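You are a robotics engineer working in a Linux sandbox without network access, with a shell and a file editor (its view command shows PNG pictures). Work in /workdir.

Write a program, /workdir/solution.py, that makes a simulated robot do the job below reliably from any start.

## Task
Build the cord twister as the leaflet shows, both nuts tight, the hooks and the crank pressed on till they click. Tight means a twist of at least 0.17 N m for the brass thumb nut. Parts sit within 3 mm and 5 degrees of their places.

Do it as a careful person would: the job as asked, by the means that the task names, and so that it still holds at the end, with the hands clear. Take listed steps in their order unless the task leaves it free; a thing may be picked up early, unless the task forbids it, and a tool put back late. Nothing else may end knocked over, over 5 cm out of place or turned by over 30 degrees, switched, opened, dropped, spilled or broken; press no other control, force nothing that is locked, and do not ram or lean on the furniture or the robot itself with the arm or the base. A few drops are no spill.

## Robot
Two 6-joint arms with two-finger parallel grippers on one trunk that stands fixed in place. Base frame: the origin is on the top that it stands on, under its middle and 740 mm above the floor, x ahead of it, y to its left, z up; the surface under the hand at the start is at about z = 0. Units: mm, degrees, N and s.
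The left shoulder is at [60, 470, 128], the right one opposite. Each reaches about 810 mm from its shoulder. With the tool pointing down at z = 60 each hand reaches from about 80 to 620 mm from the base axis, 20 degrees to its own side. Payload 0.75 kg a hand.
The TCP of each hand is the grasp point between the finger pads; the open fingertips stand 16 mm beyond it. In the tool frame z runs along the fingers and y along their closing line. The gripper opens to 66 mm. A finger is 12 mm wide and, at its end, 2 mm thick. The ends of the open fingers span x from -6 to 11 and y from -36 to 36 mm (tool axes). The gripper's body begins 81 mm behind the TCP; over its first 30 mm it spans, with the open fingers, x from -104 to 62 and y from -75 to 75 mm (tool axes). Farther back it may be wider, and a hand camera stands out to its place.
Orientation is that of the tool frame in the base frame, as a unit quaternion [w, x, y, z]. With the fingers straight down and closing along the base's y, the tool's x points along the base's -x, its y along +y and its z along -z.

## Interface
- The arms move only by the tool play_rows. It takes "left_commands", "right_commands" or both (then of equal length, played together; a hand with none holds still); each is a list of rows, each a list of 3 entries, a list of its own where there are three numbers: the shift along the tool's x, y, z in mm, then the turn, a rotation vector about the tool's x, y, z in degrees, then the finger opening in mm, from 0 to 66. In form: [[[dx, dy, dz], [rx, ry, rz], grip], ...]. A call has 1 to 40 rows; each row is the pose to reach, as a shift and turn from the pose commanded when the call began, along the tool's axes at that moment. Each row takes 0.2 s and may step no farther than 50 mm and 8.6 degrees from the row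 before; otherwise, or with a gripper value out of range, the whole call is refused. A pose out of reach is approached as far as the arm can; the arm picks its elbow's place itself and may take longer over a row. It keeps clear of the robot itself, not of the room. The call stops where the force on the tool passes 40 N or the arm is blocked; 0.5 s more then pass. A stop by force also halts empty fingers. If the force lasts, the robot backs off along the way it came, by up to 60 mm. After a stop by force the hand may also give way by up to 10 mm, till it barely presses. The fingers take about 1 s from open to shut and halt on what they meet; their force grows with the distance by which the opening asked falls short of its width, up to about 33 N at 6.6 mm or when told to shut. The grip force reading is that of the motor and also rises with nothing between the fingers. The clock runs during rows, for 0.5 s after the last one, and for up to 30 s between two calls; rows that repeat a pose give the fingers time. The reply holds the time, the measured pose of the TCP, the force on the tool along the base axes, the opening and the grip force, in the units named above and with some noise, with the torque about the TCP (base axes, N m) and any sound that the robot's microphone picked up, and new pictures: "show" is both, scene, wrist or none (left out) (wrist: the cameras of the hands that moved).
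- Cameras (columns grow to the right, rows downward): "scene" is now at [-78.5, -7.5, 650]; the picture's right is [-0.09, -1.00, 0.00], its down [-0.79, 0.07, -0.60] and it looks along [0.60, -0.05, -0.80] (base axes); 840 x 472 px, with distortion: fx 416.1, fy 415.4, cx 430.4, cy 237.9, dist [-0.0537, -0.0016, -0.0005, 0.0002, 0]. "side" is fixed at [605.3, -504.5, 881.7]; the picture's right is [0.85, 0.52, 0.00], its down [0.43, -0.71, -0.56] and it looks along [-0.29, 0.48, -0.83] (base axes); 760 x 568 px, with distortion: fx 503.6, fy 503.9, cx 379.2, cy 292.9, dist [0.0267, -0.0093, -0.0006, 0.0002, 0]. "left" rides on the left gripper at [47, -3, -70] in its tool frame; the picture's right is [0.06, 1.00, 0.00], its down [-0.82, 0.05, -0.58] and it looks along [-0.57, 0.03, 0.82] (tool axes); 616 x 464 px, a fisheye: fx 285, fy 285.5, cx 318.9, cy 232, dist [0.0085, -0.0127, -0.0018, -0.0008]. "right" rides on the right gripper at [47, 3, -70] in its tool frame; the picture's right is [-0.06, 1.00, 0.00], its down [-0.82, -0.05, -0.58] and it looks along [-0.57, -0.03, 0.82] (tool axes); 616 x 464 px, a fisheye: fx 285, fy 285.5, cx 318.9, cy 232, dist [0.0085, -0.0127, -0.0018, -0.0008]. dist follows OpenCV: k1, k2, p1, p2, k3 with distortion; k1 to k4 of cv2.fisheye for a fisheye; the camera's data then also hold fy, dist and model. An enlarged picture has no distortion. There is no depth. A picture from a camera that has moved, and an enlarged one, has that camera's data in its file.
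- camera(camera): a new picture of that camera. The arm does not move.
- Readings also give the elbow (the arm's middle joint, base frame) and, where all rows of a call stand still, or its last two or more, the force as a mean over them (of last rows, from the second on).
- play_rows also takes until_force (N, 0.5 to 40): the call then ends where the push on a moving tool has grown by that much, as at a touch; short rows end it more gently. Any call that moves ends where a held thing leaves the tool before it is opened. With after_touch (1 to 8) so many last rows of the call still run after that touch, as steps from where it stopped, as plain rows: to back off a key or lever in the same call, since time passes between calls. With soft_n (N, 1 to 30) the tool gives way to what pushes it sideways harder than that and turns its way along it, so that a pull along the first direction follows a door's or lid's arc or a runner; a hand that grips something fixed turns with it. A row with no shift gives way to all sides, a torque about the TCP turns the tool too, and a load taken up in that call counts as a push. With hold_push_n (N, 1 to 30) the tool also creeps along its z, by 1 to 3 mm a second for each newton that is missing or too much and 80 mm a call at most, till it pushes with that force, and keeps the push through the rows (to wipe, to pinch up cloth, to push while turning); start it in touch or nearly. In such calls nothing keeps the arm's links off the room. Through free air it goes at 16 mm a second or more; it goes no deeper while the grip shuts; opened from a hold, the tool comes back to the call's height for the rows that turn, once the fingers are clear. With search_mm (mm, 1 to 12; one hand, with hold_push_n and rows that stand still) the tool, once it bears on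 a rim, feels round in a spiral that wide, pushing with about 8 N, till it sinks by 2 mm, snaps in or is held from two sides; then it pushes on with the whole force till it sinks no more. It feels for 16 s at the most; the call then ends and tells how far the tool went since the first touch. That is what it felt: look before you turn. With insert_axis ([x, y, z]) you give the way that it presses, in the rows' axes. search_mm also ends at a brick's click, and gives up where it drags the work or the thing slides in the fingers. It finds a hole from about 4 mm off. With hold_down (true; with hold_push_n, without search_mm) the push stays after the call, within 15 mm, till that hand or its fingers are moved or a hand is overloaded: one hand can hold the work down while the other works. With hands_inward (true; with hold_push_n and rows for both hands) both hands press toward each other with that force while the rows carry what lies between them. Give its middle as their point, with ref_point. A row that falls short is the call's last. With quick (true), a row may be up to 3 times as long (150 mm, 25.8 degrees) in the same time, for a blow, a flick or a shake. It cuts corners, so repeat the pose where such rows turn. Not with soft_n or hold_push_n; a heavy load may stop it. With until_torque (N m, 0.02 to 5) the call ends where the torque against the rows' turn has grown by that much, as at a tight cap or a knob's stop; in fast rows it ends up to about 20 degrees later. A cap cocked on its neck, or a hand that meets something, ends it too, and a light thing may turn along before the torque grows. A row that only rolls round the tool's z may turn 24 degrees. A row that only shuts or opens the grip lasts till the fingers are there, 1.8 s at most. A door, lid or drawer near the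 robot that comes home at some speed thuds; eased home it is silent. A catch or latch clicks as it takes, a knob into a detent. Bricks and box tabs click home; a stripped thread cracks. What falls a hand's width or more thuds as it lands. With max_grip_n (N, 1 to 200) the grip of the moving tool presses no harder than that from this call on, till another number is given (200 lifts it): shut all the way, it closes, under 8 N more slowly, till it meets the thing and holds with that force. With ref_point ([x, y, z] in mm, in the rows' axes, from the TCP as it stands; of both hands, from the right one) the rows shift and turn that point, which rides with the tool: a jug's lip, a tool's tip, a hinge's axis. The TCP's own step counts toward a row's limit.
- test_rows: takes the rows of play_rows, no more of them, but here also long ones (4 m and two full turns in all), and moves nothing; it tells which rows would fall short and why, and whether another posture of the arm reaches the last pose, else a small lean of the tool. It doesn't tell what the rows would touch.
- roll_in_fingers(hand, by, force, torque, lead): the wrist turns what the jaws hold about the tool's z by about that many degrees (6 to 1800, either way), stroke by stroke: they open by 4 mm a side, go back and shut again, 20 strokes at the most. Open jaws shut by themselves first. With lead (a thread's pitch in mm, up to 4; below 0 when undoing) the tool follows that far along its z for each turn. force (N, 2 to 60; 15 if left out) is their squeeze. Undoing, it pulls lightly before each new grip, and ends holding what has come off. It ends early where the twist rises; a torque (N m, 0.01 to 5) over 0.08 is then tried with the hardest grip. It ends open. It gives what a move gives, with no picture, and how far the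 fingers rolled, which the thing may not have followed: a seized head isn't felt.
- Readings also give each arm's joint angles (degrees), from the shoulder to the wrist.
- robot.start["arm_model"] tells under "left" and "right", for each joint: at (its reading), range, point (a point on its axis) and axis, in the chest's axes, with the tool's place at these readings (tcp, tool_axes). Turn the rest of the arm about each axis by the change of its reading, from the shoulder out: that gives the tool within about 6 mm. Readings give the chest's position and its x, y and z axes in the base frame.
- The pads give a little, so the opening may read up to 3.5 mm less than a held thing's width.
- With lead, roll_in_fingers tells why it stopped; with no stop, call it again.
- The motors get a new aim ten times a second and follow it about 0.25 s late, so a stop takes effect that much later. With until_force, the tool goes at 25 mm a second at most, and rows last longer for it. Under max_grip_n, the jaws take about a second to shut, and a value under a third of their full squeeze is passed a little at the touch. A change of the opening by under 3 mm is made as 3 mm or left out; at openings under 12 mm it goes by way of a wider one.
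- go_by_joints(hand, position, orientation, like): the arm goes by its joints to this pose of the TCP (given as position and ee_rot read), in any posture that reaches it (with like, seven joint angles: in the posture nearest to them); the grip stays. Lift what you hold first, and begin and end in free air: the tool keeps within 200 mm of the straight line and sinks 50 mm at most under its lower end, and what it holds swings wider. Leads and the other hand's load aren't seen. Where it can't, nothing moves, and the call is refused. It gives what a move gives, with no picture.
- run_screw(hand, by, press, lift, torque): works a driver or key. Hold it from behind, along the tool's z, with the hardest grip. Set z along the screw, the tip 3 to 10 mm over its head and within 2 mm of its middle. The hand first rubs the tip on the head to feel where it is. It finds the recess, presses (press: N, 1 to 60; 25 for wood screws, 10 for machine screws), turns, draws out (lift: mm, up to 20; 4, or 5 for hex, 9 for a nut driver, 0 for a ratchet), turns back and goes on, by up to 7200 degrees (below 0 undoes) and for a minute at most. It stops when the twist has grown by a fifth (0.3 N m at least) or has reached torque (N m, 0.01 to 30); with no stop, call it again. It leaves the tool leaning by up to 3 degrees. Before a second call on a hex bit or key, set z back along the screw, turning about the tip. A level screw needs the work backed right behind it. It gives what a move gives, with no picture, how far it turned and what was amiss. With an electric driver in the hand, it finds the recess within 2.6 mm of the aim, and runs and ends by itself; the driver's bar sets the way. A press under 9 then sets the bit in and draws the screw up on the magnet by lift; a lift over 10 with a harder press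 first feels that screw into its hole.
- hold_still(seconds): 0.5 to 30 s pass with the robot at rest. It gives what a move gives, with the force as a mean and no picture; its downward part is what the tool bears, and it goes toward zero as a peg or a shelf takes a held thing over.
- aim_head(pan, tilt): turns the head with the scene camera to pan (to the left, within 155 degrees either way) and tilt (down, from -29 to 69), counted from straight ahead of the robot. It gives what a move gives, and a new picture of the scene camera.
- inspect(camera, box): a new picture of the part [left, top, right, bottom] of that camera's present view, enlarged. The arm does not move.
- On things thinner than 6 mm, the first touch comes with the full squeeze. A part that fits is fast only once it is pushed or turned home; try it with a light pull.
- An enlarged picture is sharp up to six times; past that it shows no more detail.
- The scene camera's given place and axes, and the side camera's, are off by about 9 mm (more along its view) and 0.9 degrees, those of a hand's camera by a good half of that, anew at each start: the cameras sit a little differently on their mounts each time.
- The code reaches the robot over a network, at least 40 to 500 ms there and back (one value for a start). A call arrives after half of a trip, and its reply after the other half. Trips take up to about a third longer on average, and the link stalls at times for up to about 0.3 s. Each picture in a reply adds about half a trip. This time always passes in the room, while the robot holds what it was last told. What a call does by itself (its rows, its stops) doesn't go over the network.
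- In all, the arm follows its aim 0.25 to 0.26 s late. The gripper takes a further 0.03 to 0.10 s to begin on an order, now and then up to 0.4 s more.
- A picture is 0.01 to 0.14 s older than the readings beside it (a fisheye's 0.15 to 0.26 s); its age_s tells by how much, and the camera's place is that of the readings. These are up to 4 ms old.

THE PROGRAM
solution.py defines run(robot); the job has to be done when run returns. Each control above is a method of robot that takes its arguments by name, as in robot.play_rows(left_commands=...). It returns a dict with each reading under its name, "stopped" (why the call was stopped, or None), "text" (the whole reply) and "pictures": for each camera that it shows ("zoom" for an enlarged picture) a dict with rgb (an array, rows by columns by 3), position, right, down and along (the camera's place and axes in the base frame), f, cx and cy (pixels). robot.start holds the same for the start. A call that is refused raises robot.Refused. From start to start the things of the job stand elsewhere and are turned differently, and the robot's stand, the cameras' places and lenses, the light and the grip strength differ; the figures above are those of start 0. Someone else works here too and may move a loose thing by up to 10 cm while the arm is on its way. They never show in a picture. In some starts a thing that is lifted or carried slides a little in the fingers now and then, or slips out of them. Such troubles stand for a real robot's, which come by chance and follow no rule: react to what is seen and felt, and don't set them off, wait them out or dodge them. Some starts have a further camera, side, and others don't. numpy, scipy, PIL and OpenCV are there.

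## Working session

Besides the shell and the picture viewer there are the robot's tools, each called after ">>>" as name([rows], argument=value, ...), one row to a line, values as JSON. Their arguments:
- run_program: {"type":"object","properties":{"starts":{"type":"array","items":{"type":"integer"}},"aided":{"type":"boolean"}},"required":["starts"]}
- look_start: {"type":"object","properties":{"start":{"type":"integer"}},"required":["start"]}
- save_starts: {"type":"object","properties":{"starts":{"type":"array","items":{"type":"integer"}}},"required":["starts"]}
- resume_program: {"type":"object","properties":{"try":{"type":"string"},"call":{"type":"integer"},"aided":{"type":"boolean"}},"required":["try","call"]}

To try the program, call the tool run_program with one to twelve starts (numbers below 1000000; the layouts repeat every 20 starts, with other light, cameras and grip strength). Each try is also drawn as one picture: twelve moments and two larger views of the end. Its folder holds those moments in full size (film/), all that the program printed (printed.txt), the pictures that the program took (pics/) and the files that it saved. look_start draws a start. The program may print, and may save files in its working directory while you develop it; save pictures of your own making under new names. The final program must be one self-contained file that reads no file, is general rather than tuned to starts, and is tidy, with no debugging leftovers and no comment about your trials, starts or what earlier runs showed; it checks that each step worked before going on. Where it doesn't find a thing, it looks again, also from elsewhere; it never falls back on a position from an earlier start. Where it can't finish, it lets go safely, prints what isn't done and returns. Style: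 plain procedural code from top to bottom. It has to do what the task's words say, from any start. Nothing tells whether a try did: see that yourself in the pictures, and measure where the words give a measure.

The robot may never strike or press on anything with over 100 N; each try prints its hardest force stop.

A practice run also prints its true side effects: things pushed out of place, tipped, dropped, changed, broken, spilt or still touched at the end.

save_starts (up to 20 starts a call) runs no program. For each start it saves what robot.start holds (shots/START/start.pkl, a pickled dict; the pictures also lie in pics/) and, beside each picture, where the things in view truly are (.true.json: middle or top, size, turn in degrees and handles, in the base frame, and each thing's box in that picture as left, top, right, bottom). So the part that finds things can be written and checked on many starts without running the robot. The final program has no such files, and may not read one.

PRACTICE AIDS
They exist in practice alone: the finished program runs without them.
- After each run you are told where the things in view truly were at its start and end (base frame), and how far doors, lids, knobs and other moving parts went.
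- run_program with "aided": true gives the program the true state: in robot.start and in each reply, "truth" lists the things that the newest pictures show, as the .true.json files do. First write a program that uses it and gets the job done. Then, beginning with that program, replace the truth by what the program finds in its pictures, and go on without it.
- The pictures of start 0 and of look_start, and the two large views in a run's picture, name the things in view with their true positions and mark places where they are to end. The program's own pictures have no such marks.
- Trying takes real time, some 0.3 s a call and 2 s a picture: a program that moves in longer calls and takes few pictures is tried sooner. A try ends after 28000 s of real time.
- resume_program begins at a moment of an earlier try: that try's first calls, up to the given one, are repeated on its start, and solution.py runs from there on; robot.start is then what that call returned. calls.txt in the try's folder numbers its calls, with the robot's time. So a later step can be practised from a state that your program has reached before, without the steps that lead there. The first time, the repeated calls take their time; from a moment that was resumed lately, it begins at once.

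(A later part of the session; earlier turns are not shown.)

>>> resume_program(try="014_start0", call=358, aided=true)

```text
start 0: the program ran to its end; ended at 826 s after 33 calls; force stops 0; side effects: none; picture: runs/015_start0/film.png
truly, at the start (base frame, mm): cord twister bed middle [339.0, -14.0, 26.0], turned -25.0 degrees; plain white gear middle [384.0, 183.0, 12.0], turned -176.0 degrees; plain white gear middle [309.0, 225.0, 12.0], turned 8.0 degrees; orange hook gear middle [427.0, 367.0, 23.0], turned -110.0 degrees; orange hook gear middle [442.0, 144.0, 20.0], turned -16.0 degrees; orange hook gear middle [413.0, 285.0, 23.0], turned -134.0 degrees; large black gear middle [304.0, 360.0, 23.0], turned 26.0 degrees; cover plate middle [333.0, -371.0, 17.0], turned -5.0 degrees; brass thumb nut middle [410.0, -314.0, 13.0], turned 80.0 degrees; brass thumb nut middle [330.0, -268.0, 13.0], turned -156.0 degrees; red hook middle [306.0, -214.0, 14.0], turned -167.0 degrees; red hook middle [415.0, -196.0, 14.0], turned 34.0 degrees; red hook middle [381.0, -264.0, 14.0], turned 108.0 degrees; black crank middle [229.0, -248.0, 14.0], turned 91.0 degrees; parts board middle [339.0, -302.0, 10.0], turned -95.0 degrees; leaflet middle [617.0, -117.0, 133.0], turned -87.0 degrees
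truly, at the end (base frame, mm): cord twister bed middle [339.0, -14.0, 26.0], turned -25.0 degrees; plain white gear middle [353.0, -21.0, 24.0], turned 145.0 degrees; plain white gear middle [298.0, 5.0, 24.0], turned -38.0 degrees; orange hook gear middle [296.0, 35.0, 35.0], turned -176.0 degrees; orange hook gear middle [273.0, -12.0, 35.0], turned -56.0 degrees; orange hook gear middle [326.0, -8.0, 35.0], turned -177.0 degrees; large black gear middle [387.0, -37.0, 35.0], turned -29.0 degrees; cover plate middle [344.0, -15.0, 34.0], turned -25.0 degrees; brass thumb nut middle [410.0, -314.0, 13.0], turned 80.0 degrees; brass thumb nut middle [243.0, 31.0, 50.0], turned 56.0 degrees; red hook middle [306.0, -214.0, 14.0], turned -167.0 degrees; red hook middle [415.0, -196.0, 14.0], turned 34.0 degrees; red hook middle [381.0, -264.0, 14.0], turned 108.0 degrees; black crank middle [229.0, -248.0, 14.0], turned 91.0 degrees; yellow t-shirt middle [362.0, 591.0, 32.0], its own corners (two of the hem, then the upper outer ends) [[441.0, 596.0, 1.0], [369.0, 587.0, 1.0], [312.0, 689.0, 1.0], [417.0, 514.0, 1.0]], the middle of its top edge [278.0, 614.0, 5.0], 20% lying open; parts board middle [363.0, 275.0, 7.0], turned -91.0 degrees
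nut 0.68 [ 329.8 -270.4    7.8] 1.7203739247413559
low z11.7 d[-0.8  0.5 -0.1] F [-0.5 -1.5 -0.8] w 42.3 
shut z11.7 d[-0.8  0.5 -0.1] F [-0.7 -0.1  0.1] w 22.8 
bed 0.92 228 [-0.1  0.   1.2  0.1  0.1  0.1]
held 0.70 [ 4.2  0.8 -3.8 -0.8 -5.   0. ] [-4.8  0.4  7.8]
hover z67.4 d[0.1 0.6 6.2] F [ 1.1  2.2 -2. ] w 22.8 
low z58.4 d[-0.3 -1.1 -2.7] F [ 5.6 18.5  0.7] w 22.5 
press z58.1 d[ 0.1  0.8 -3.1] F [ 4.2 11.5  8.9] w 22.5 
STATE s1.pkl at call 26
roll z55.4 d[ 1.9  6.2 -5.8] F [-2.8 -6.6 -0.1] w 23.0 
the arm has no room for the strokes ['stopped', 'text', 'time_s', 'chest position', 'chest axes', 'head pan, tilt', 'fingers rolled', 'strokes', 'truth', 'pictures'] [0.37, -0.01, -0.04] [70.0, 39.4, 0.0, 60.8, 0.1, 79.3, 172.5] ght_joint angles: [70.0, 39.4, 0.0, 60.8, 0.1, 79.3, 172.5]
right_elbow: [141.0, -248.0, 322.0]
chest position: [0.0, 0.0, 127.9]
chest axes: [[1.0, 0.0, 0.0], [0.0, 1.0, 0.0], [0.0, 0.0, 1.0]]
head pan, tilt: [-5.2, 52.9]
fingers rolled: 206.0
strokes: 6
stopped: the arm has no room for the strokes
STATE s2.pkl at call 33
```

```bash
cd /workdir && ls && wc -l src/* dev/*
```

```text
__pycache__
build.sh
dbg.py
dev
dev0.py
kin.py
lib.py
mont.py
pics
plot.py
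runs
shots
solution.py
src
start0
tmp
vis0.py
    7 src/00_head.py
   82 src/10_geom.py
   60 src/15_shapes.py
  136 src/20_arm.py
   93 src/25_moves.py
   36 src/30_cam.py
  196 src/35_track.py
   84 src/40_calib.py
   45 dev/log.py
   17 dev/t1.py
   34 dev/t2.py
   17 dev/t3.py
   30 dev/t4.py
   17 dev/t5.py
   45 dev/t6.py
   22 dev/t7.py
  921 total
```

```bash
cd /workdir && cat src/0*.py src/10_geom.py src/15_shapes.py src/20_arm.py src/25_moves.py
```

```text
from types import SimpleNamespace

import cv2
import numpy as np
from scipy.optimize import least_squares
from scipy.spatial.transform import Rotation

# ---------------------------------------------------------------- geometry

EX, EY, EZ = np.eye(3)
inv = np.linalg.inv
norm = np.linalg.norm


def rot(vector):
    """Rotation matrix of a rotation vector in degrees."""
    return cv2.Rodrigues(np.radians(np.asarray(vector, float)))[0]


def rotvec(R):
    return Rotation.from_matrix(R).as_rotvec(degrees=True)


def pose(p=(0, 0, 0), R=np.eye(3)):
    T = np.eye(4)
    T[:3, :3], T[:3, 3] = R, p
    return T


def twist(x):
    return pose(x[:3], rot(x[3:]))


def untwist(T):
    return np.r_[T[:3, 3], rotvec(T[:3, :3])]


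def apply(T, points):
    return np.asarray(points, float) @ T[:3, :3].T + T[:3, 3]


def unit(v):
    return v / np.maximum(norm(v, axis=-1, keepdims=True), 1e-12)


def wrap(angle, period=360.0):
    return (angle + period / 2) % period - period / 2


def heading(v):
    return np.degrees(np.arctan2(v[1], v[0]))


def angle_between(a, b):
    return np.degrees(np.arctan2(norm(np.cross(a, b)), np.dot(a, b)))


def angle_about(axis, a, b):
    return np.degrees(np.arctan2(np.cross(a, b) @ axis, a @ b - (a @ axis) * (b @ axis)))


def turn_onto(a, b):
    """The smallest rotation that takes direction a to direction b."""
    return rot(unit(np.cross(a, b)) * angle_between(a, b))


def orthonormal(columns):
    u, _, v = np.linalg.svd(np.array(columns, float).T)
    return u @ v


def flat_pose(x, y, z=0.0, yaw=0.0):
    return pose((x, y, z), rot(EZ * yaw))


def shifted(T, offset):
    return pose(T[:3, 3] + offset, T[:3, :3])


def blend(A, B, s):
    turn = rotvec(A[:3, :3].T @ B[:3, :3])
    return pose(A[:3, 3] + s * (B[:3, 3] - A[:3, 3]), A[:3, :3] @ rot(s * turn))


def downward(yaw, pitch=0.0):
    """Hand pointing down, its camera on the side `yaw`; pitch lowers the camera's side."""
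    return rot(EZ * yaw) @ rot(EY * pitch) @ np.diag([1.0, -1.0, -1.0])



# ---------------------------------------------------------------- shapes
# A shape is a list of layers: convex pieces, and the colour channel in which they are bright.
# A layer without a channel only hides what lies behind it.

def ring(radius, z, x=0.0, y=0.0, count=24):
    angles = np.arange(count) * 2 * np.pi / count
    return np.stack([x + radius * np.cos(angles), y + radius * np.sin(angles), np.full(count, z)], 1)


def cylinder(radius, low, high, x=0.0, y=0.0):
    return np.vstack([ring(radius, low, x, y), ring(radius, high, x, y)])


def box(xs, ys, zs):
    return np.array([[x, y, z] for x in xs for y in ys for z in zs], float)


def lathe(profile, x=0.0, y=0.0):
    return np.vstack([ring(radius, z, x, y) for radius, z in profile])


def gear(teeth):
    hub = 1.25 * teeth - 2.9
    tooth = np.vstack([box((hub - 1, hub + 2.2), (-1.7, 1.7), (2, 10)), box((hub - 1, hub + 5.2), (-0.3, 0.3), (0, 12))])
    return [cylinder(hub, 0, 12)] + [tooth @ rot(EZ * 360 * k / teeth).T for k in range(teeth)]


WHITE_PINS = [(-45.0, 0.0), (15.8, 0.0)]
HOOK_PINS = [(-60.2, 26.33), (-60.2, -26.33), (-14.6, 0.0)]
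CRANK_PIN = (53.7, 0.0)
PINS = WHITE_PINS + HOOK_PINS + [CRANK_PIN]
POSTS = [(-106.0, 0.0), (114.0, 0.0)]
WASHER_TOP, POST_TOP, STUD_TOP = 18.0, 31.5, 52.0

SLAB = np.vstack([box((-129.6, 129.6), (-57.5, 57.5), (1, 14.3)), box((-127, 127), (-55, 55), (17,))])
BED = [([SLAB], "bed"),
       ([ring(9.2, WASHER_TOP, *p) for p in PINS] + [ring(8.1, POST_TOP, *p) for p in POSTS], "not blue"),
       ([cylinder(3.5, 18, 29, *p) for p in PINS] + [cylinder(4, POST_TOP, STUD_TOP, *p) for p in POSTS], None)]

SHAFT = lathe([(4, 12), (4, 32), (2, 34)])
HOLES = [ring(4.75, 6, *p) for p in HOOK_PINS + [CRANK_PIN, POSTS[0]]] + [ring(3.7, 6, *POSTS[1])]
KNOB = lathe([(5, 20), (7.5, 27), (7.5, 39), (5.5, 41.5)], 30)
SHAPES = {
    "white gear": [(gear(12), "any"), ([ring(3.25, 12)], "dark")],
    "orange gear": [(gear(12), "orange"), ([SHAFT], None)],
    "black gear": [(gear(18), "dark"), ([SHAFT], None)],
    "plate": [([box((-118, 126), (-18.1, 18.1), (0, 6)), box((-80.3, -40.1), (-38.3, 38.3), (0, 6))], "any"),
              (HOLES, "any")],
    "nut": [([lathe([(10.8, 0), (11.8, 1), (11.8, 13), (10.8, 14)])], "brass"), ([ring(3.3, 14)], "dark")],
    "hook": [([lathe([(7, 0), (8, 1), (8, 19), (6, 21)])], "red"), ([cylinder(1.2, 21, 27)], None)],
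    "crank": [([lathe([(8, 0), (9, 1), (9, 19), (7, 21)]), box((5, 36.8), (-6.5, 6.5), (14, 20))], "dark"),
              ([KNOB], None)],
}

FINGER = np.array([[-39, 9.5, -100], [-5, 0, 0], [5, 0, 0], [5, 1.9, 0], [13.5, 21, -42], [17, 24, -53],
                   [17, 45, -58], [8, 90, -70], [-20, 90, -95]])
FINGER_EDGES = np.array([[[4.9, 0, 0], [-4.9, 0, 0]], [[-4.9, 0, 0], [-15.3, 2.9, -30]],
                         [[4.9, 1.9, 0], [8.2, 9.1, -16]]])

# ---------------------------------------------------------------- arms

JOINTS = [0, 1, 3, 4, 5, 6]
JOINT_LOW = np.array([-170, -95, 22, -170, 12, -168.0])
JOINT_HIGH = np.array([170, 67, 165, 170, 120, 168.0])
DITHER = np.array([0.75, 1.5, -1.2, 0.9, 1.2, 0.9])


def make_arm(robot, side):
    """An arm's chain at zero joint angles, its calibration and what it was last told."""
    model = robot.start["arm_model"][side]
    chest = np.array(robot.start["chest position"])
    arm = SimpleNamespace(robot=robot, side=side, sign=1 if side == "left" else -1, opening=66.0,
                          points=np.array(model["point"])[JOINTS] + chest,
                          axes=unit(np.array(model["axis"])[JOINTS]),
                          home=pose(model["tcp"] + chest, orthonormal(model["tool_axes"])),
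                          offsets=np.zeros(6), tips=pose((3.5, 0, 14.5)), white=np.ones(3))
    frames = joint_frames(arm, -np.array(model["at"])[JOINTS])
    arm.points = np.array([apply(T, p) for T, p in zip(frames, arm.points)])
    arm.axes = np.array([T[:3, :3] @ a for T, a in zip(frames, arm.axes)])
    arm.home = frames[-1] @ arm.home
    take_reading(arm, robot.start)
    arm.aim = arm.q.copy()
    arm.mount = arm.given_mount = inv(forward(arm, arm.q)) @ given_camera_pose(robot.start["pictures"][side])
    return arm


def joint_frames(arm, q):
    frames, T = [], np.eye(4)
    for point, axis, angle in zip(arm.points, arm.axes, q):
        R = rot(axis * angle)
        T = T @ pose(point - R @ point, R)
        frames.append(T)
    return frames


def forward(arm, q):
    return joint_frames(arm, q)[-1] @ arm.home


def inverse(arm, T):
    """Joint angles for a tool pose, elbow up and wrist unflipped; stretched if it is too far."""
    shoulder, elbow, wrist = arm.points[[1, 2, 4]]
    goal = apply(T @ inv(arm.home), wrist) - shoulder
    a, b = norm(elbow - shoulder), norm(wrist - elbow)
    q = np.zeros(6)
    q[0] = angle_about(arm.axes[0], np.cross(arm.axes[1], EZ), goal)
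    bend = np.degrees(np.arccos(np.clip((goal @ goal - a * a - b * b) / (2 * a * b), -1, 1)))
    q[2] = bend - angle_about(arm.axes[2], elbow - shoulder, wrist - elbow)
    frames = joint_frames(arm, q)
    q[1] = angle_about(frames[0][:3, :3] @ arm.axes[1], apply(frames[2], wrist) - shoulder, goal)
    basis = orthonormal([arm.axes[3], arm.axes[4], np.cross(arm.axes[3], arm.axes[4])])
    rest = joint_frames(arm, q)[2][:3, :3].T @ T[:3, :3] @ arm.home[:3, :3].T
    q[3:] = Rotation.from_matrix(basis.T @ rest @ basis).as_euler("XYX", degrees=True)
    q[5] *= np.sign(arm.axes[3] @ arm.axes[5])
    return q


def take_reading(arm, reply):
    """Joint angles that best agree with both the joint readings and the tool's read pose."""
    w, x, y, z = reply[arm.side + "_ee_rot"]
    read = pose(reply[arm.side + "_position"], Rotation.from_quat([x, y, z, w]).as_matrix())
    q = np.array(reply[arm.side + "_joint angles"])[JOINTS]
    back = inv(forward(arm, q))
    jacobian = np.array([untwist(back @ forward(arm, q + 0.01 * step)) / 0.01 for step in np.eye(6)]).T
    weight = np.repeat([1 / 0.08, 1 / 0.05], 3)
    arm.q = q + np.linalg.lstsq(np.vstack([jacobian * weight[:, None], np.eye(6) / 0.035]),
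                                np.r_[untwist(back @ read) * weight, np.zeros(6)], rcond=None)[0]
    arm.width = reply[arm.side + "_grip_width"]
    arm.force = np.array(reply[arm.side + "_ft_force"])
    arm.reply = reply


def hand_pose(arm, q=None):
    """True pose of the hand: the tool's axes, with the origin midway between the fingertips."""
    return forward(arm, (arm.q if q is None else q) + arm.offsets) @ arm.tips


def joints_for(arm, H):
    return inverse(arm, H @ inv(arm.tips)) - arm.offsets


def joint_margin(arm, H):
    """Degrees that the joints have to spare at this hand pose; below zero it is out of reach."""
    q = joints_for(arm, H)
    return min((q - JOINT_LOW).min(), (JOINT_HIGH - q).min())


def play(arm, aims, **options):
    """Send the arm through these joint aims, a row each. False if it was stopped on the way."""
    while len(aims):
        back = inv(forward(arm, arm.aim))
        count = min(40, len(aims))
        while count > 1 and np.abs(np.array(aims[:count]) - arm.aim).sum(1).max() > 170:
            count -= 1
        steps = [untwist(back @ forward(arm, q)) for q in aims[:count]]
        rows = [[s[:3].tolist(), s[3:].tolist(), float(arm.opening)] for s in steps]
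        take_reading(arm, arm.robot.play_rows(**{arm.side + "_commands": rows}, **options))
        arm.aim, aims = np.array(aims[count - 1]), aims[count:]
        stopped = arm.reply["stopped"] or "out of reach" in arm.reply["text"]
        if stopped or "hold_push_n" in options or "soft_n" in options or np.abs(arm.aim - arm.q).max() > 4:
            arm.aim = arm.q.copy()
            return not stopped
    return True


def eased(count):
    """Fractions of a way that start and end gently."""
    ramp = np.minimum(np.minimum(np.arange(count) + 1, np.arange(count)[::-1] + 1), 3)
    return np.cumsum(ramp) / ramp.sum()


def line_to(arm, H, step=30.0, start=None):
    """Joint aims that take the hand to H on a straight line; the turn is spread over the joints."""
    q0 = arm.aim if start is None else start
    q1 = joints_for(arm, H)
    p0, p1 = hand_pose(arm, q0)[:3, 3], H[:3, 3]
    count = int(max(norm(p1 - p0) / step, np.abs(q1 - q0).max() / 6)) + 1
    while True:
        aims = [joints_for(arm, pose(p0 + s * (p1 - p0), hand_pose(arm, q0 + s * (q1 - q0))[:3, :3]))
                for s in eased(count + 2 * (count > 1))]
        tools = [forward(arm, q) for q in [q0] + aims]
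        steps = np.array([untwist(inv(A) @ B) for A, B in zip(tools, tools[1:])])
        if norm(steps[:, :3], axis=1).max() < 45 and norm(steps[:, 3:], axis=1).max() < 7.5 or count > 150:
            return aims
        count += 1 + count // 8


def move(arm, H, step=30.0, **options):
    return play(arm, line_to(arm, H, step), **options)


def set_opening(arm, opening, rows=3, **options):
    arm.opening = opening
    play(arm, [arm.aim] * rows, **options)


SAFE_HEIGHT = 115.0


def travel(arm, H, height=SAFE_HEIGHT, step=40.0):
    """Up, across and down to the hand pose H, crossing no lower than height."""
    here = hand_pose(arm, arm.aim)
    stops = [shifted(T, EZ * (height - T[2, 3])) for T in (here, H) if T[2, 3] < height - 5]
    aims = [arm.aim]
    for stop in stops + [H]:
        aims += line_to(arm, stop, step, aims[-1])
    return play(arm, aims[1:])


def park(arm):
    travel(arm, pose((230, arm.sign * 470, 200), downward(180)))


def camera_at(arm, target, distance, yaw, pitch=0.0, roll=0.0):
    """The hand pose that shows a target in the clear part of the picture, above the fingers."""
    R = downward(yaw, pitch) @ rot(EX * roll)
    eye = (inv(arm.tips) @ arm.mount)[:3, 3]
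    return pose(target - R @ (eye + distance * rot(-12 * EY) @ EZ), R)


def close_fingers(arm, force=200):
    set_opening(arm, 0.0, 2, max_grip_n=force)


def at_height(arm, q, height):
    """These joint angles with the shoulder alone turned so that the hand is at a height."""
    q, step = np.array(q), np.eye(6)[1]
    for _ in range(3):
        here = hand_pose(arm, q)[2, 3]
        q += step * (height - here) / (hand_pose(arm, q + step)[2, 3] - here)
    return q


def wobble(arm, centre, size, rows):
    """Friction leaves each joint somewhere near its aim; a dying wobble shakes it loose."""
    swings = [centre + size * (1 - i / rows) * (-1) ** i for i in range(rows)]
    return play(arm, line_to(arm, hand_pose(arm, centre)) + swings + [centre])


def line_up(arm, H, gap, tolerance=0.7, points=((0, 0, 0),)):
    """Hover a gap above H, so that lowering the shoulder alone brings the hand's points onto it."""
    hover = at_height(arm, joints_for(arm, H), H[2, 3] + gap)

    def misses(q):
        landing = hand_pose(arm, at_height(arm, q, H[2, 3]))
        sideways = (apply(landing, points) - apply(H, points))[:, :2]
        return np.r_[sideways.ravel(), 0.4 * rotvec(landing[:3, :3] @ H[:3, :3].T)]

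    trim = None
    for _ in range(14):
        if trim is None:
            if not wobble(arm, hover, DITHER, 20):
                return False
            arm.aim += 0.7 * (arm.q - arm.aim)
        elif not wobble(arm, arm.aim + np.r_[0, 0, 0, 0.75 * trim], np.array([0, 0, 0, 0.7, 0.9, 0.7]), 8):
            return False
        miss = misses(arm.q)
        if norm(miss[:-3].reshape(-1, 2), axis=1).max() < tolerance and norm(miss[-3:]) < 0.6:
            break
        slopes = np.array([misses(arm.q + step) - miss for step in np.eye(6)[3:]]).T
        trim = np.linalg.lstsq(slopes, -miss, rcond=None)[0]
        if norm(miss + slopes @ trim) > 0.5 or hand_pose(arm)[2, 3] < H[2, 3] + gap - 6:
            trim = None
    return True


def lower(arm, height, slack=2.0):
    """Lower the hand to a height by the shoulder alone, then stop pushing. False if something is in the way."""
    shoulder, stuck = np.eye(6)[1], 0.5
    for _ in range(3):
        before = hand_pose(arm)[2, 3]
        if before < height + slack:
            break
        goal = arm.aim + at_height(arm, arm.q, height) - arm.q + stuck * shoulder
        if not play(arm, list(np.linspace(arm.aim, goal, int((before - height) / 3) + 2)[1:])):
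            break
        stuck = 0.0
        if hand_pose(arm)[2, 3] > before - 0.5 and arm.aim[1] - arm.q[1] > 1.5:
            break
    play(arm, [arm.aim + shoulder * (arm.q - arm.aim - 0.2)])
    return hand_pose(arm)[2, 3] < height + slack + 1.5


def press(arm, force, rows=10, **options):
    """Creep straight down till the hand pushes with a force."""
    axis = -forward(arm, arm.q + arm.offsets)[2, :3]
    return play(arm, [arm.aim] * rows, hold_push_n=force, insert_axis=axis.tolist(), **options)
```

```bash
cd /workdir && cat src/30_cam.py src/35_track.py src/40_calib.py
```

```text
# ---------------------------------------------------------------- pictures

def given_camera_pose(picture):
    return pose(picture["position"], orthonormal([picture[k] for k in ("right", "down", "along")]))


def pixels(lens, points):
    """Pixels of points given in the camera's frame."""
    x, y, z = np.moveaxis(points @ lens.get("turn", np.eye(3)), -1, 0)
    if lens.get("model") == "fisheye":
        radius = np.hypot(x, y) + 1e-9
        angle = np.arctan2(radius, z)
        scale = angle * np.polyval(np.r_[lens["dist"][::-1], 1], np.minimum(angle ** 2, 2.2)) / radius
    else:
        scale = 1 / np.maximum(z, 1e-3)
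    return np.stack([lens["cx"] + lens["f"] * x * scale, lens["cy"] + lens.get("fy", lens["f"]) * y * scale], -1)


def rays(lens, uv):
    """Unit rays of pixels, in the camera's frame."""
    xy = (np.asarray(uv, float) - [lens["cx"], lens["cy"]]) / [lens["f"], lens.get("fy", lens["f"])]
    radius = norm(xy, axis=-1, keepdims=True) + 1e-9
    angle = np.arctan(radius)
    if lens.get("model") == "fisheye":
        for _ in range(6):
            angle = radius / np.polyval(np.r_[lens["dist"][::-1], 1], np.minimum(angle ** 2, 2.2))
    return np.concatenate([xy * np.sin(angle) / radius, np.cos(angle)], -1) @ lens.get("turn", np.eye(3)).T


def sample(image, uv):
    uv = np.asarray(uv, np.float32)
    grid = uv if uv.ndim == 3 else uv[:, None]
    values = cv2.remap(image, grid[..., 0], grid[..., 1], cv2.INTER_LINEAR, borderMode=cv2.BORDER_REPLICATE)
    return values if uv.ndim == 3 else values[:, 0]



def make_view(arm, picture):
    rgb = cv2.GaussianBlur(picture["rgb"].astype(np.float32), (0, 0), 0.6) / 255
    return SimpleNamespace(arm=arm, lens=picture, rgb=rgb, q=arm.q.copy(), width=arm.width, channels={}, mask=None)


def look(arm):
    """A picture from the hand's camera, once the arm has come to rest."""
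    take_reading(arm, arm.robot.hold_still(seconds=0.5))
    return make_view(arm, arm.robot.camera(camera=arm.side)["pictures"][arm.side])


def enlarged(view, picture):
    """An enlarged picture as a view of its own, at half size, in the frame of the view that it is from."""
    turn = given_camera_pose(view.lens)[:3, :3].T @ given_camera_pose(picture)[:3, :3]
    lens = dict(f=picture["f"] / 2, cx=picture["cx"] / 2 - 0.25, cy=picture["cy"] / 2 - 0.25, turn=turn)
    rgb = cv2.resize(picture["rgb"].astype(np.float32) / 255, None, fx=0.5, fy=0.5, interpolation=cv2.INTER_AREA)
    grid = np.stack(np.meshgrid(np.arange(rgb.shape[1]), np.arange(rgb.shape[0])), -1)
    mask = sample(free_mask(view), pixels(view.lens, rays(lens, grid)))
    mask = cv2.erode(mask, np.ones((5, 5)), borderValue=0)
    return SimpleNamespace(arm=view.arm, lens=lens, rgb=rgb, q=view.q, channels={}, mask=mask)


def zoom(view, point, size):
    """A closer view of what lies within size / 2 of a point; the arm must not have moved since the view."""
    local = apply(inv(camera_pose(view)), point)
    half = np.clip(size / 2 / norm(local) * view.lens["f"], 55, 200)
    height, width = view.rgb.shape[:2]
    u, v = np.clip(pixels(view.lens, local), half, [width - 1 - half, height - 1 - half])
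    reply = view.arm.robot.inspect(camera=view.arm.side, box=[int(u - half), int(v - half), int(u + half), int(v + half)])
    return enlarged(view, reply["pictures"]["zoom"])


def camera_pose(view):
    return forward(view.arm, view.q + view.arm.offsets) @ view.arm.mount


def channel(view, name):
    """How much each pixel looks like a material; an edge of it is a step of about one."""
    if name not in view.channels:
        r, g, b = np.moveaxis(view.rgb / view.arm.white, -1, 0)
        total = r + g + b + 0.15
        if name == "blue":
            value = np.clip((b - r) / total / 0.2, 0, 1.2)
        elif name == "not blue":
            value = (r - b) / 0.15
        elif name == "bed":
            value = (b - 2 * r) / 0.55
        elif name in ("orange", "red"):
            value = (r - 0.8 * g - 0.9 * b) / 0.4 if name == "orange" else (r - 1.45 * g) / 0.55
        elif name == "brass":
            value = (g - 1.7 * b) / 0.4
        elif name == "any":
            value = view.rgb / 0.35
        elif name == "dark":
            value = -np.minimum(view.rgb.max(2), 0.65) / 0.4
        view.channels[name] = value.astype(np.float32)
    return view.channels[name]


def free_mask(view):
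    """Pixels that show the room: neither the fingers nor the rim of the lens."""
    if view.mask is None:
        mask = np.zeros(view.rgb.shape[:2], np.uint8)
        cv2.circle(mask, (round(view.lens["cx"]), round(view.lens["cy"])), 300, 1, -1)
        for side in (1, -1):
            corners = apply(view.arm.fingers.pose, (FINGER + [0, view.width / 2, 0]) * [1, side, 1])
            border = np.vstack([np.linspace(a, b, 8) for a, b in zip(corners, np.roll(corners, -1, 0))])
            cv2.fillPoly(mask, [pixels(view.lens, border).round().astype(np.int32)], 0)
        view.mask = cv2.erode(mask, np.ones((5, 5)), borderValue=0)
    return view.mask


def outline(pieces, blockers, eye, spacing):
    """Points on the outline of a union of convex pieces as seen from eye, and its direction there."""
    facing = turn_onto(unit(unit(np.vstack(pieces) - eye).mean(0)), EZ)

    def flat(points):
        local = (points - eye) @ facing.T
        return local[:, :2] / np.maximum(local[:, 2:], 1.0)

    hulls = [p[cv2.convexHull(flat(p).astype(np.float32), returnPoints=False)[:, 0]] for p in pieces + blockers]
    points, tangents, owners = [], [], []
    for index, hull in enumerate(hulls[:len(pieces)]):
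        edges = np.roll(hull, -1, 0) - hull
        ends = np.cumsum(norm(edges, axis=1))
        along = np.arange(spacing / 2, ends[-1], spacing)
        edge = np.searchsorted(ends, along)
        points.append(hull[edge] + edges[edge] - unit(edges[edge]) * (ends[edge] - along)[:, None])
        tangents.append(unit(edges[edge]))
        owners.append(np.full(len(edge), index))
    points, tangents, owners = np.vstack(points), np.vstack(tangents), np.concatenate(owners)
    seen, where = np.ones(len(points), bool), flat(points)
    for index, hull in enumerate(hulls):
        corners = flat(hull)
        outward = unit((np.roll(corners, -1, 0) - corners)[:, ::-1] * [1, -1])
        distance = (where @ outward.T - (corners * outward).sum(1)).max(1)
        seen &= (owners == index) | (distance > (0.001 if index < len(pieces) else 0.008))
    return points[seen], tangents[seen]


def find_edges(image, uv, normals, reach):
    """How far along each normal the picture steps down most, and by how much."""
    steps = np.arange(-reach - 2, reach + 2.1, 0.5)
    line = uv[:, None] + normals[:, None] * steps[:, None]
    across = normals[:, None, ::-1] * [1, -1]
    profile = sum(sample(image, line + k * across) for k in (-0.8, 0, 0.8)) / 3
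    drop, steps = profile[:, :-4] - profile[:, 4:], steps[2:-2]
    drop = norm(drop, axis=2) if drop.ndim == 3 else drop
    best = np.clip((drop * np.exp(-0.35 * (steps / reach) ** 2)).argmax(1), 1, len(steps) - 2)
    before, peak, after = (drop[np.arange(len(uv)), best + k] for k in (-1, 0, 1))
    return steps[best] + 0.5 * np.clip(0.5 * (before - after) / np.minimum(before - 2 * peak + after, -1e-6), -1, 1), peak


def project_edges(view, T, points, tangents):
    """Pixels and outward normals of outline points, for a pose T in the camera's frame."""
    uv = pixels(view.lens, apply(T, points))
    along = unit(pixels(view.lens, apply(T, points + 0.05 * tangents)) - uv)
    return uv, along[:, ::-1] * [1, -1]


def fit_edges(view, edges_of, guess, spread, reaches, mask=None):
    """Refine a pose in the camera's frame till the edges that edges_of(pose) gives lie on the picture's."""
    T, prior = guess, np.diag(1 / np.square(spread))
    magnification = view.lens["f"] / 285
    for reach in np.array(reaches) * magnification:
        found = []
        for points, tangents, name in edges_of(T):
            uv, normals = project_edges(view, T, points, tangents)
            free = np.ones(len(uv), bool) if mask is None or not len(uv) else sample(mask, uv) > 0
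            if free.any():
                points, uv, normals = points[free], uv[free], normals[free]
                shift, strength = find_edges(channel(view, name), uv, normals, reach)
                found.append((points, uv + normals * shift[:, None], normals, strength, np.full(len(uv), name)))
        if not found:
            return SimpleNamespace(pose=guess, information=np.zeros((6, 6)), support=0.0, count=0, layers={})
        points, targets, normals, strength, names = (np.concatenate(column) for column in zip(*found))
        for _ in range(4):
            errors = [((pixels(view.lens, apply(T @ twist(step), points)) - targets) * normals).sum(1)
                      for step in np.vstack([np.zeros(6), np.eye(6) * 0.01])]
            error, jacobian = errors[0], (np.array(errors[1:]) - errors[0]).T / 0.01
            scale = max(reach / 4, 0.5)
            weight = np.clip(strength / 0.2 - 0.4, 0, 1) / (1 + (error / scale) ** 2) / (2 * scale) ** 2
            information = jacobian.T @ (jacobian * weight[:, None])
            T = T @ twist(-np.linalg.solve(information + prior,
                                           jacobian.T @ (error * weight) + prior @ untwist(inv(guess) @ T)))
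        support = (np.abs(error) < max(1.0, 0.7 * magnification)) & (strength > 0.12)
    return SimpleNamespace(pose=T, information=information, support=support.mean(), count=int(support.sum()),
                           layers={name: support[names == name].mean() for name in set(names)})


def track(view, shape, guess, spread, reaches, blockers=()):
    """Fit a shape's pose in the base frame to a view. Blockers are pieces in the base frame."""
    camera = camera_pose(view)

    def edges_of(T):
        eye = inv(T)[:3, 3]
        hiding = [p for pieces, name in shape if not name for p in pieces]
        hiding += [apply(inv(camera @ T), p) for p in blockers]
        return [(*outline(pieces, hiding, eye, norm(eye) * 3 / view.lens["f"]), name) for pieces, name in shape if name]

    fit = fit_edges(view, edges_of, inv(camera) @ guess, spread, reaches, free_mask(view))
    fit.in_camera, fit.pose = fit.pose, camera @ fit.pose
    return fit


def from_above(views, name, height, area, cell):
    """A channel mapped onto the level plane at a height (rows along x); nan where no view shows it."""
    xs, ys = np.arange(area[0], area[1], cell), np.arange(area[2], area[3], cell)
    grid = np.stack([*np.meshgrid(xs, ys, indexing="ij"), np.full((len(xs), len(ys)), height)], -1)
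    total, count = np.zeros(grid.shape[:2], np.float32), np.zeros(grid.shape[:2], np.float32)
    for view in views:
        uv = pixels(view.lens, apply(inv(camera_pose(view)), grid))
        free = sample(free_mask(view), uv) > 0
        total += sample(channel(view, name), uv) * free
        count += free
    return np.where(count > 0, total / np.maximum(count, 1), np.nan), grid


def match_outline(evidence, grid, pieces, yaws):
    """The level pose at which pieces best cover the evidence (+1 for, -1 against), and the share covered."""
    cell = grid[1, 0, 0] - grid[0, 0, 0]
    half = int(max(norm(p[:, :2], axis=1).max() for p in pieces) / cell) + 4
    best = (-np.inf, None)
    for yaw in yaws:
        inside = np.zeros((2 * half + 1, 2 * half + 1), np.uint8)
        for piece in pieces:
            corners = (piece @ rot(EZ * yaw).T)[:, 1::-1] / cell + half
            cv2.fillConvexPoly(inside, cv2.convexHull(corners.round().astype(np.int32)), 1)
        kernel = (2.0 * inside - cv2.dilate(inside, np.ones((7, 7)))).astype(np.float32)
        score = cv2.filter2D(np.nan_to_num(evidence), -1, kernel, borderType=cv2.BORDER_CONSTANT) / np.abs(kernel).sum()
        cellwise = np.unravel_index(score.argmax(), score.shape)
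        if score[cellwise] > best[0]:
            best = (score[cellwise], flat_pose(*grid[cellwise][:2], 0, yaw))
    return best[1], best[0]


# ---------------------------------------------------------------- calibration

FINGER_NOISE = (0.3, 0.3, 0.6, 0.3, 0.3, 0.3)


def measure_white(arm, view):
    """The camera's colour cast, from the bright and nearly grey table."""
    colours = view.rgb[::4, ::4].reshape(-1, 3)
    grey = colours[(colours.min(1) > 0.45) & (colours.max(1) < 0.96) & (colours.min(1) > 0.75 * colours.max(1))]
    arm.white = np.median(grey / grey.mean(1, keepdims=True), 0) if len(grey) > 200 else np.ones(3)


def sight_fingers(arm, views):
    """Where the fingertips are in the camera's frame. They are what stays dark in every view."""
    view = SimpleNamespace(arm=arm, lens=views[0].lens, channels={}, rgb=np.max([v.rgb for v in views], 0))
    points, tangents = [], []
    for side in (1, -1):
        for (a, b), way in zip((FINGER_EDGES + [0, views[0].width / 2, 0]) * [1, side, 1], (-1, -1, 1)):
            points.append(np.linspace(a, b, 14)[2:-2])
            tangents.append(np.tile(unit(b - a) * side * way, (10, 1)))
    points, tangents, nominal = np.vstack(points), np.vstack(tangents), inv(arm.given_mount) @ arm.tips
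    shifts = np.stack(np.meshgrid(np.arange(-15, 16, 1.5), np.arange(-15, 16, 1.5), np.arange(-21, 22, 3)), -1)
    shifts = shifts.reshape(-1, 1, 3)
    normals = project_edges(view, nominal, points, tangents)[1]
    uv, dark = pixels(view.lens, apply(nominal, points + shifts)), channel(view, "dark")
    score = (sample(dark, uv - 3 * normals) - sample(dark, uv + 3 * normals)).sum(1)
    return fit_edges(view, lambda T: [(points, tangents, "dark")], nominal @ pose(shifts[score.argmax(), 0]),
                     (4, 4, 4, 0.5, 0.5, 0.5), (6, 4, 3, 2, 2))


def whitener(information, noise):
    """Scales a pose error to unit variance, given a fit's information and the model's own noise."""
    return np.linalg.cholesky(inv(inv(information + 1e-6 * np.eye(6)) + np.diag(np.square(noise)))).T


def level(T):
    return flat_pose(T[0, 3], T[1, 3], 0, heading(T[:, 0]))


def solve_calibration(job):
    """Joint offsets, camera mounts and bed poses that explain all sightings; gives each sighting's misfit."""
    weights = [whitener(s.fit.information, (0.3, 0.3, 0.3, 0.12, 0.12, 0.12)) for s in job.sightings]
    finger_weights = [whitener(arm.fingers.information, FINGER_NOISE) for arm in job.arms]
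    spread = np.r_[([3.0] * 6 + [6.0] * 3 + [0.5] * 3) * 2, [100, 100, 30] * len(job.beds)]
    beds = list(job.beds)

    def errors(x):
        for arm, values in zip(job.arms, x[:24].reshape(2, 12)):
            arm.offsets, arm.mount = values[:6], arm.given_mount @ twist(values[6:])
        job.beds = [bed @ flat_pose(dx, dy, 0, turn) for bed, (dx, dy, turn) in zip(beds, x[24:].reshape(-1, 3))]
        seen = [w @ untwist(inv(camera_pose(s) @ s.fit.in_camera) @ job.beds[s.place])
                for w, s in zip(weights, job.sightings)]
        tips = [w @ untwist(inv(arm.mount @ arm.fingers.pose) @ arm.tips) for w, arm in zip(finger_weights, job.arms)]
        return np.r_[np.ravel(seen), np.ravel(tips), x / spread]

    start = np.concatenate([np.r_[arm.offsets, untwist(inv(arm.given_mount) @ arm.mount)] for arm in job.arms])
    result = least_squares(errors, np.r_[start, np.zeros(3 * len(beds))], loss="soft_l1", f_scale=2.0, ftol=1e-4)
    misfit = errors(result.x)[:6 * len(weights)]
    job.bed = job.beds[-1]
    return norm(misfit.reshape(-1, 6), axis=1)


def add_sighting(job, view, fit, moved=False):
    """Take a sighting of the bed into the calibration. One that does not fit means the bed has moved."""
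    sighting = SimpleNamespace(arm=view.arm, q=view.q, fit=fit, place=len(job.beds) - 1)
    job.sightings.append(sighting)
    if moved or not job.beds or solve_calibration(job)[-1] > 15:
        job.beds.append(level(camera_pose(view) @ fit.in_camera))
        sighting.place += 1
        solve_calibration(job)


def find_bed(view):
    """Search a view for the bed; of its two ends, the pattern of washers tells which is which."""
    blue, grid = from_above([view], "blue", 15, (20, 620, -330, 330), 4)
    guess, share = match_outline(np.clip(3 * blue - 1.3, -1, 1), grid, [SLAB], range(0, 180, 5))
    if share < 0.35:
        return None
    rough = track(view, BED[:1], guess, (20, 20, 20, 4, 4, 8), (20, 14, 9, 5, 3))
    fits = [track(view, BED, rough.pose @ flat_pose(0, 0, 0, yaw), (3, 3, 8, 3, 3, 2), (4, 3, 2, 2)) for yaw in (0, 180)]
    fit = max(fits, key=lambda f: f.layers.get("not blue", 0))
    return fit if fit.support > 0.6 and fit.layers.get("not blue", 0) > 0.5 else None
```

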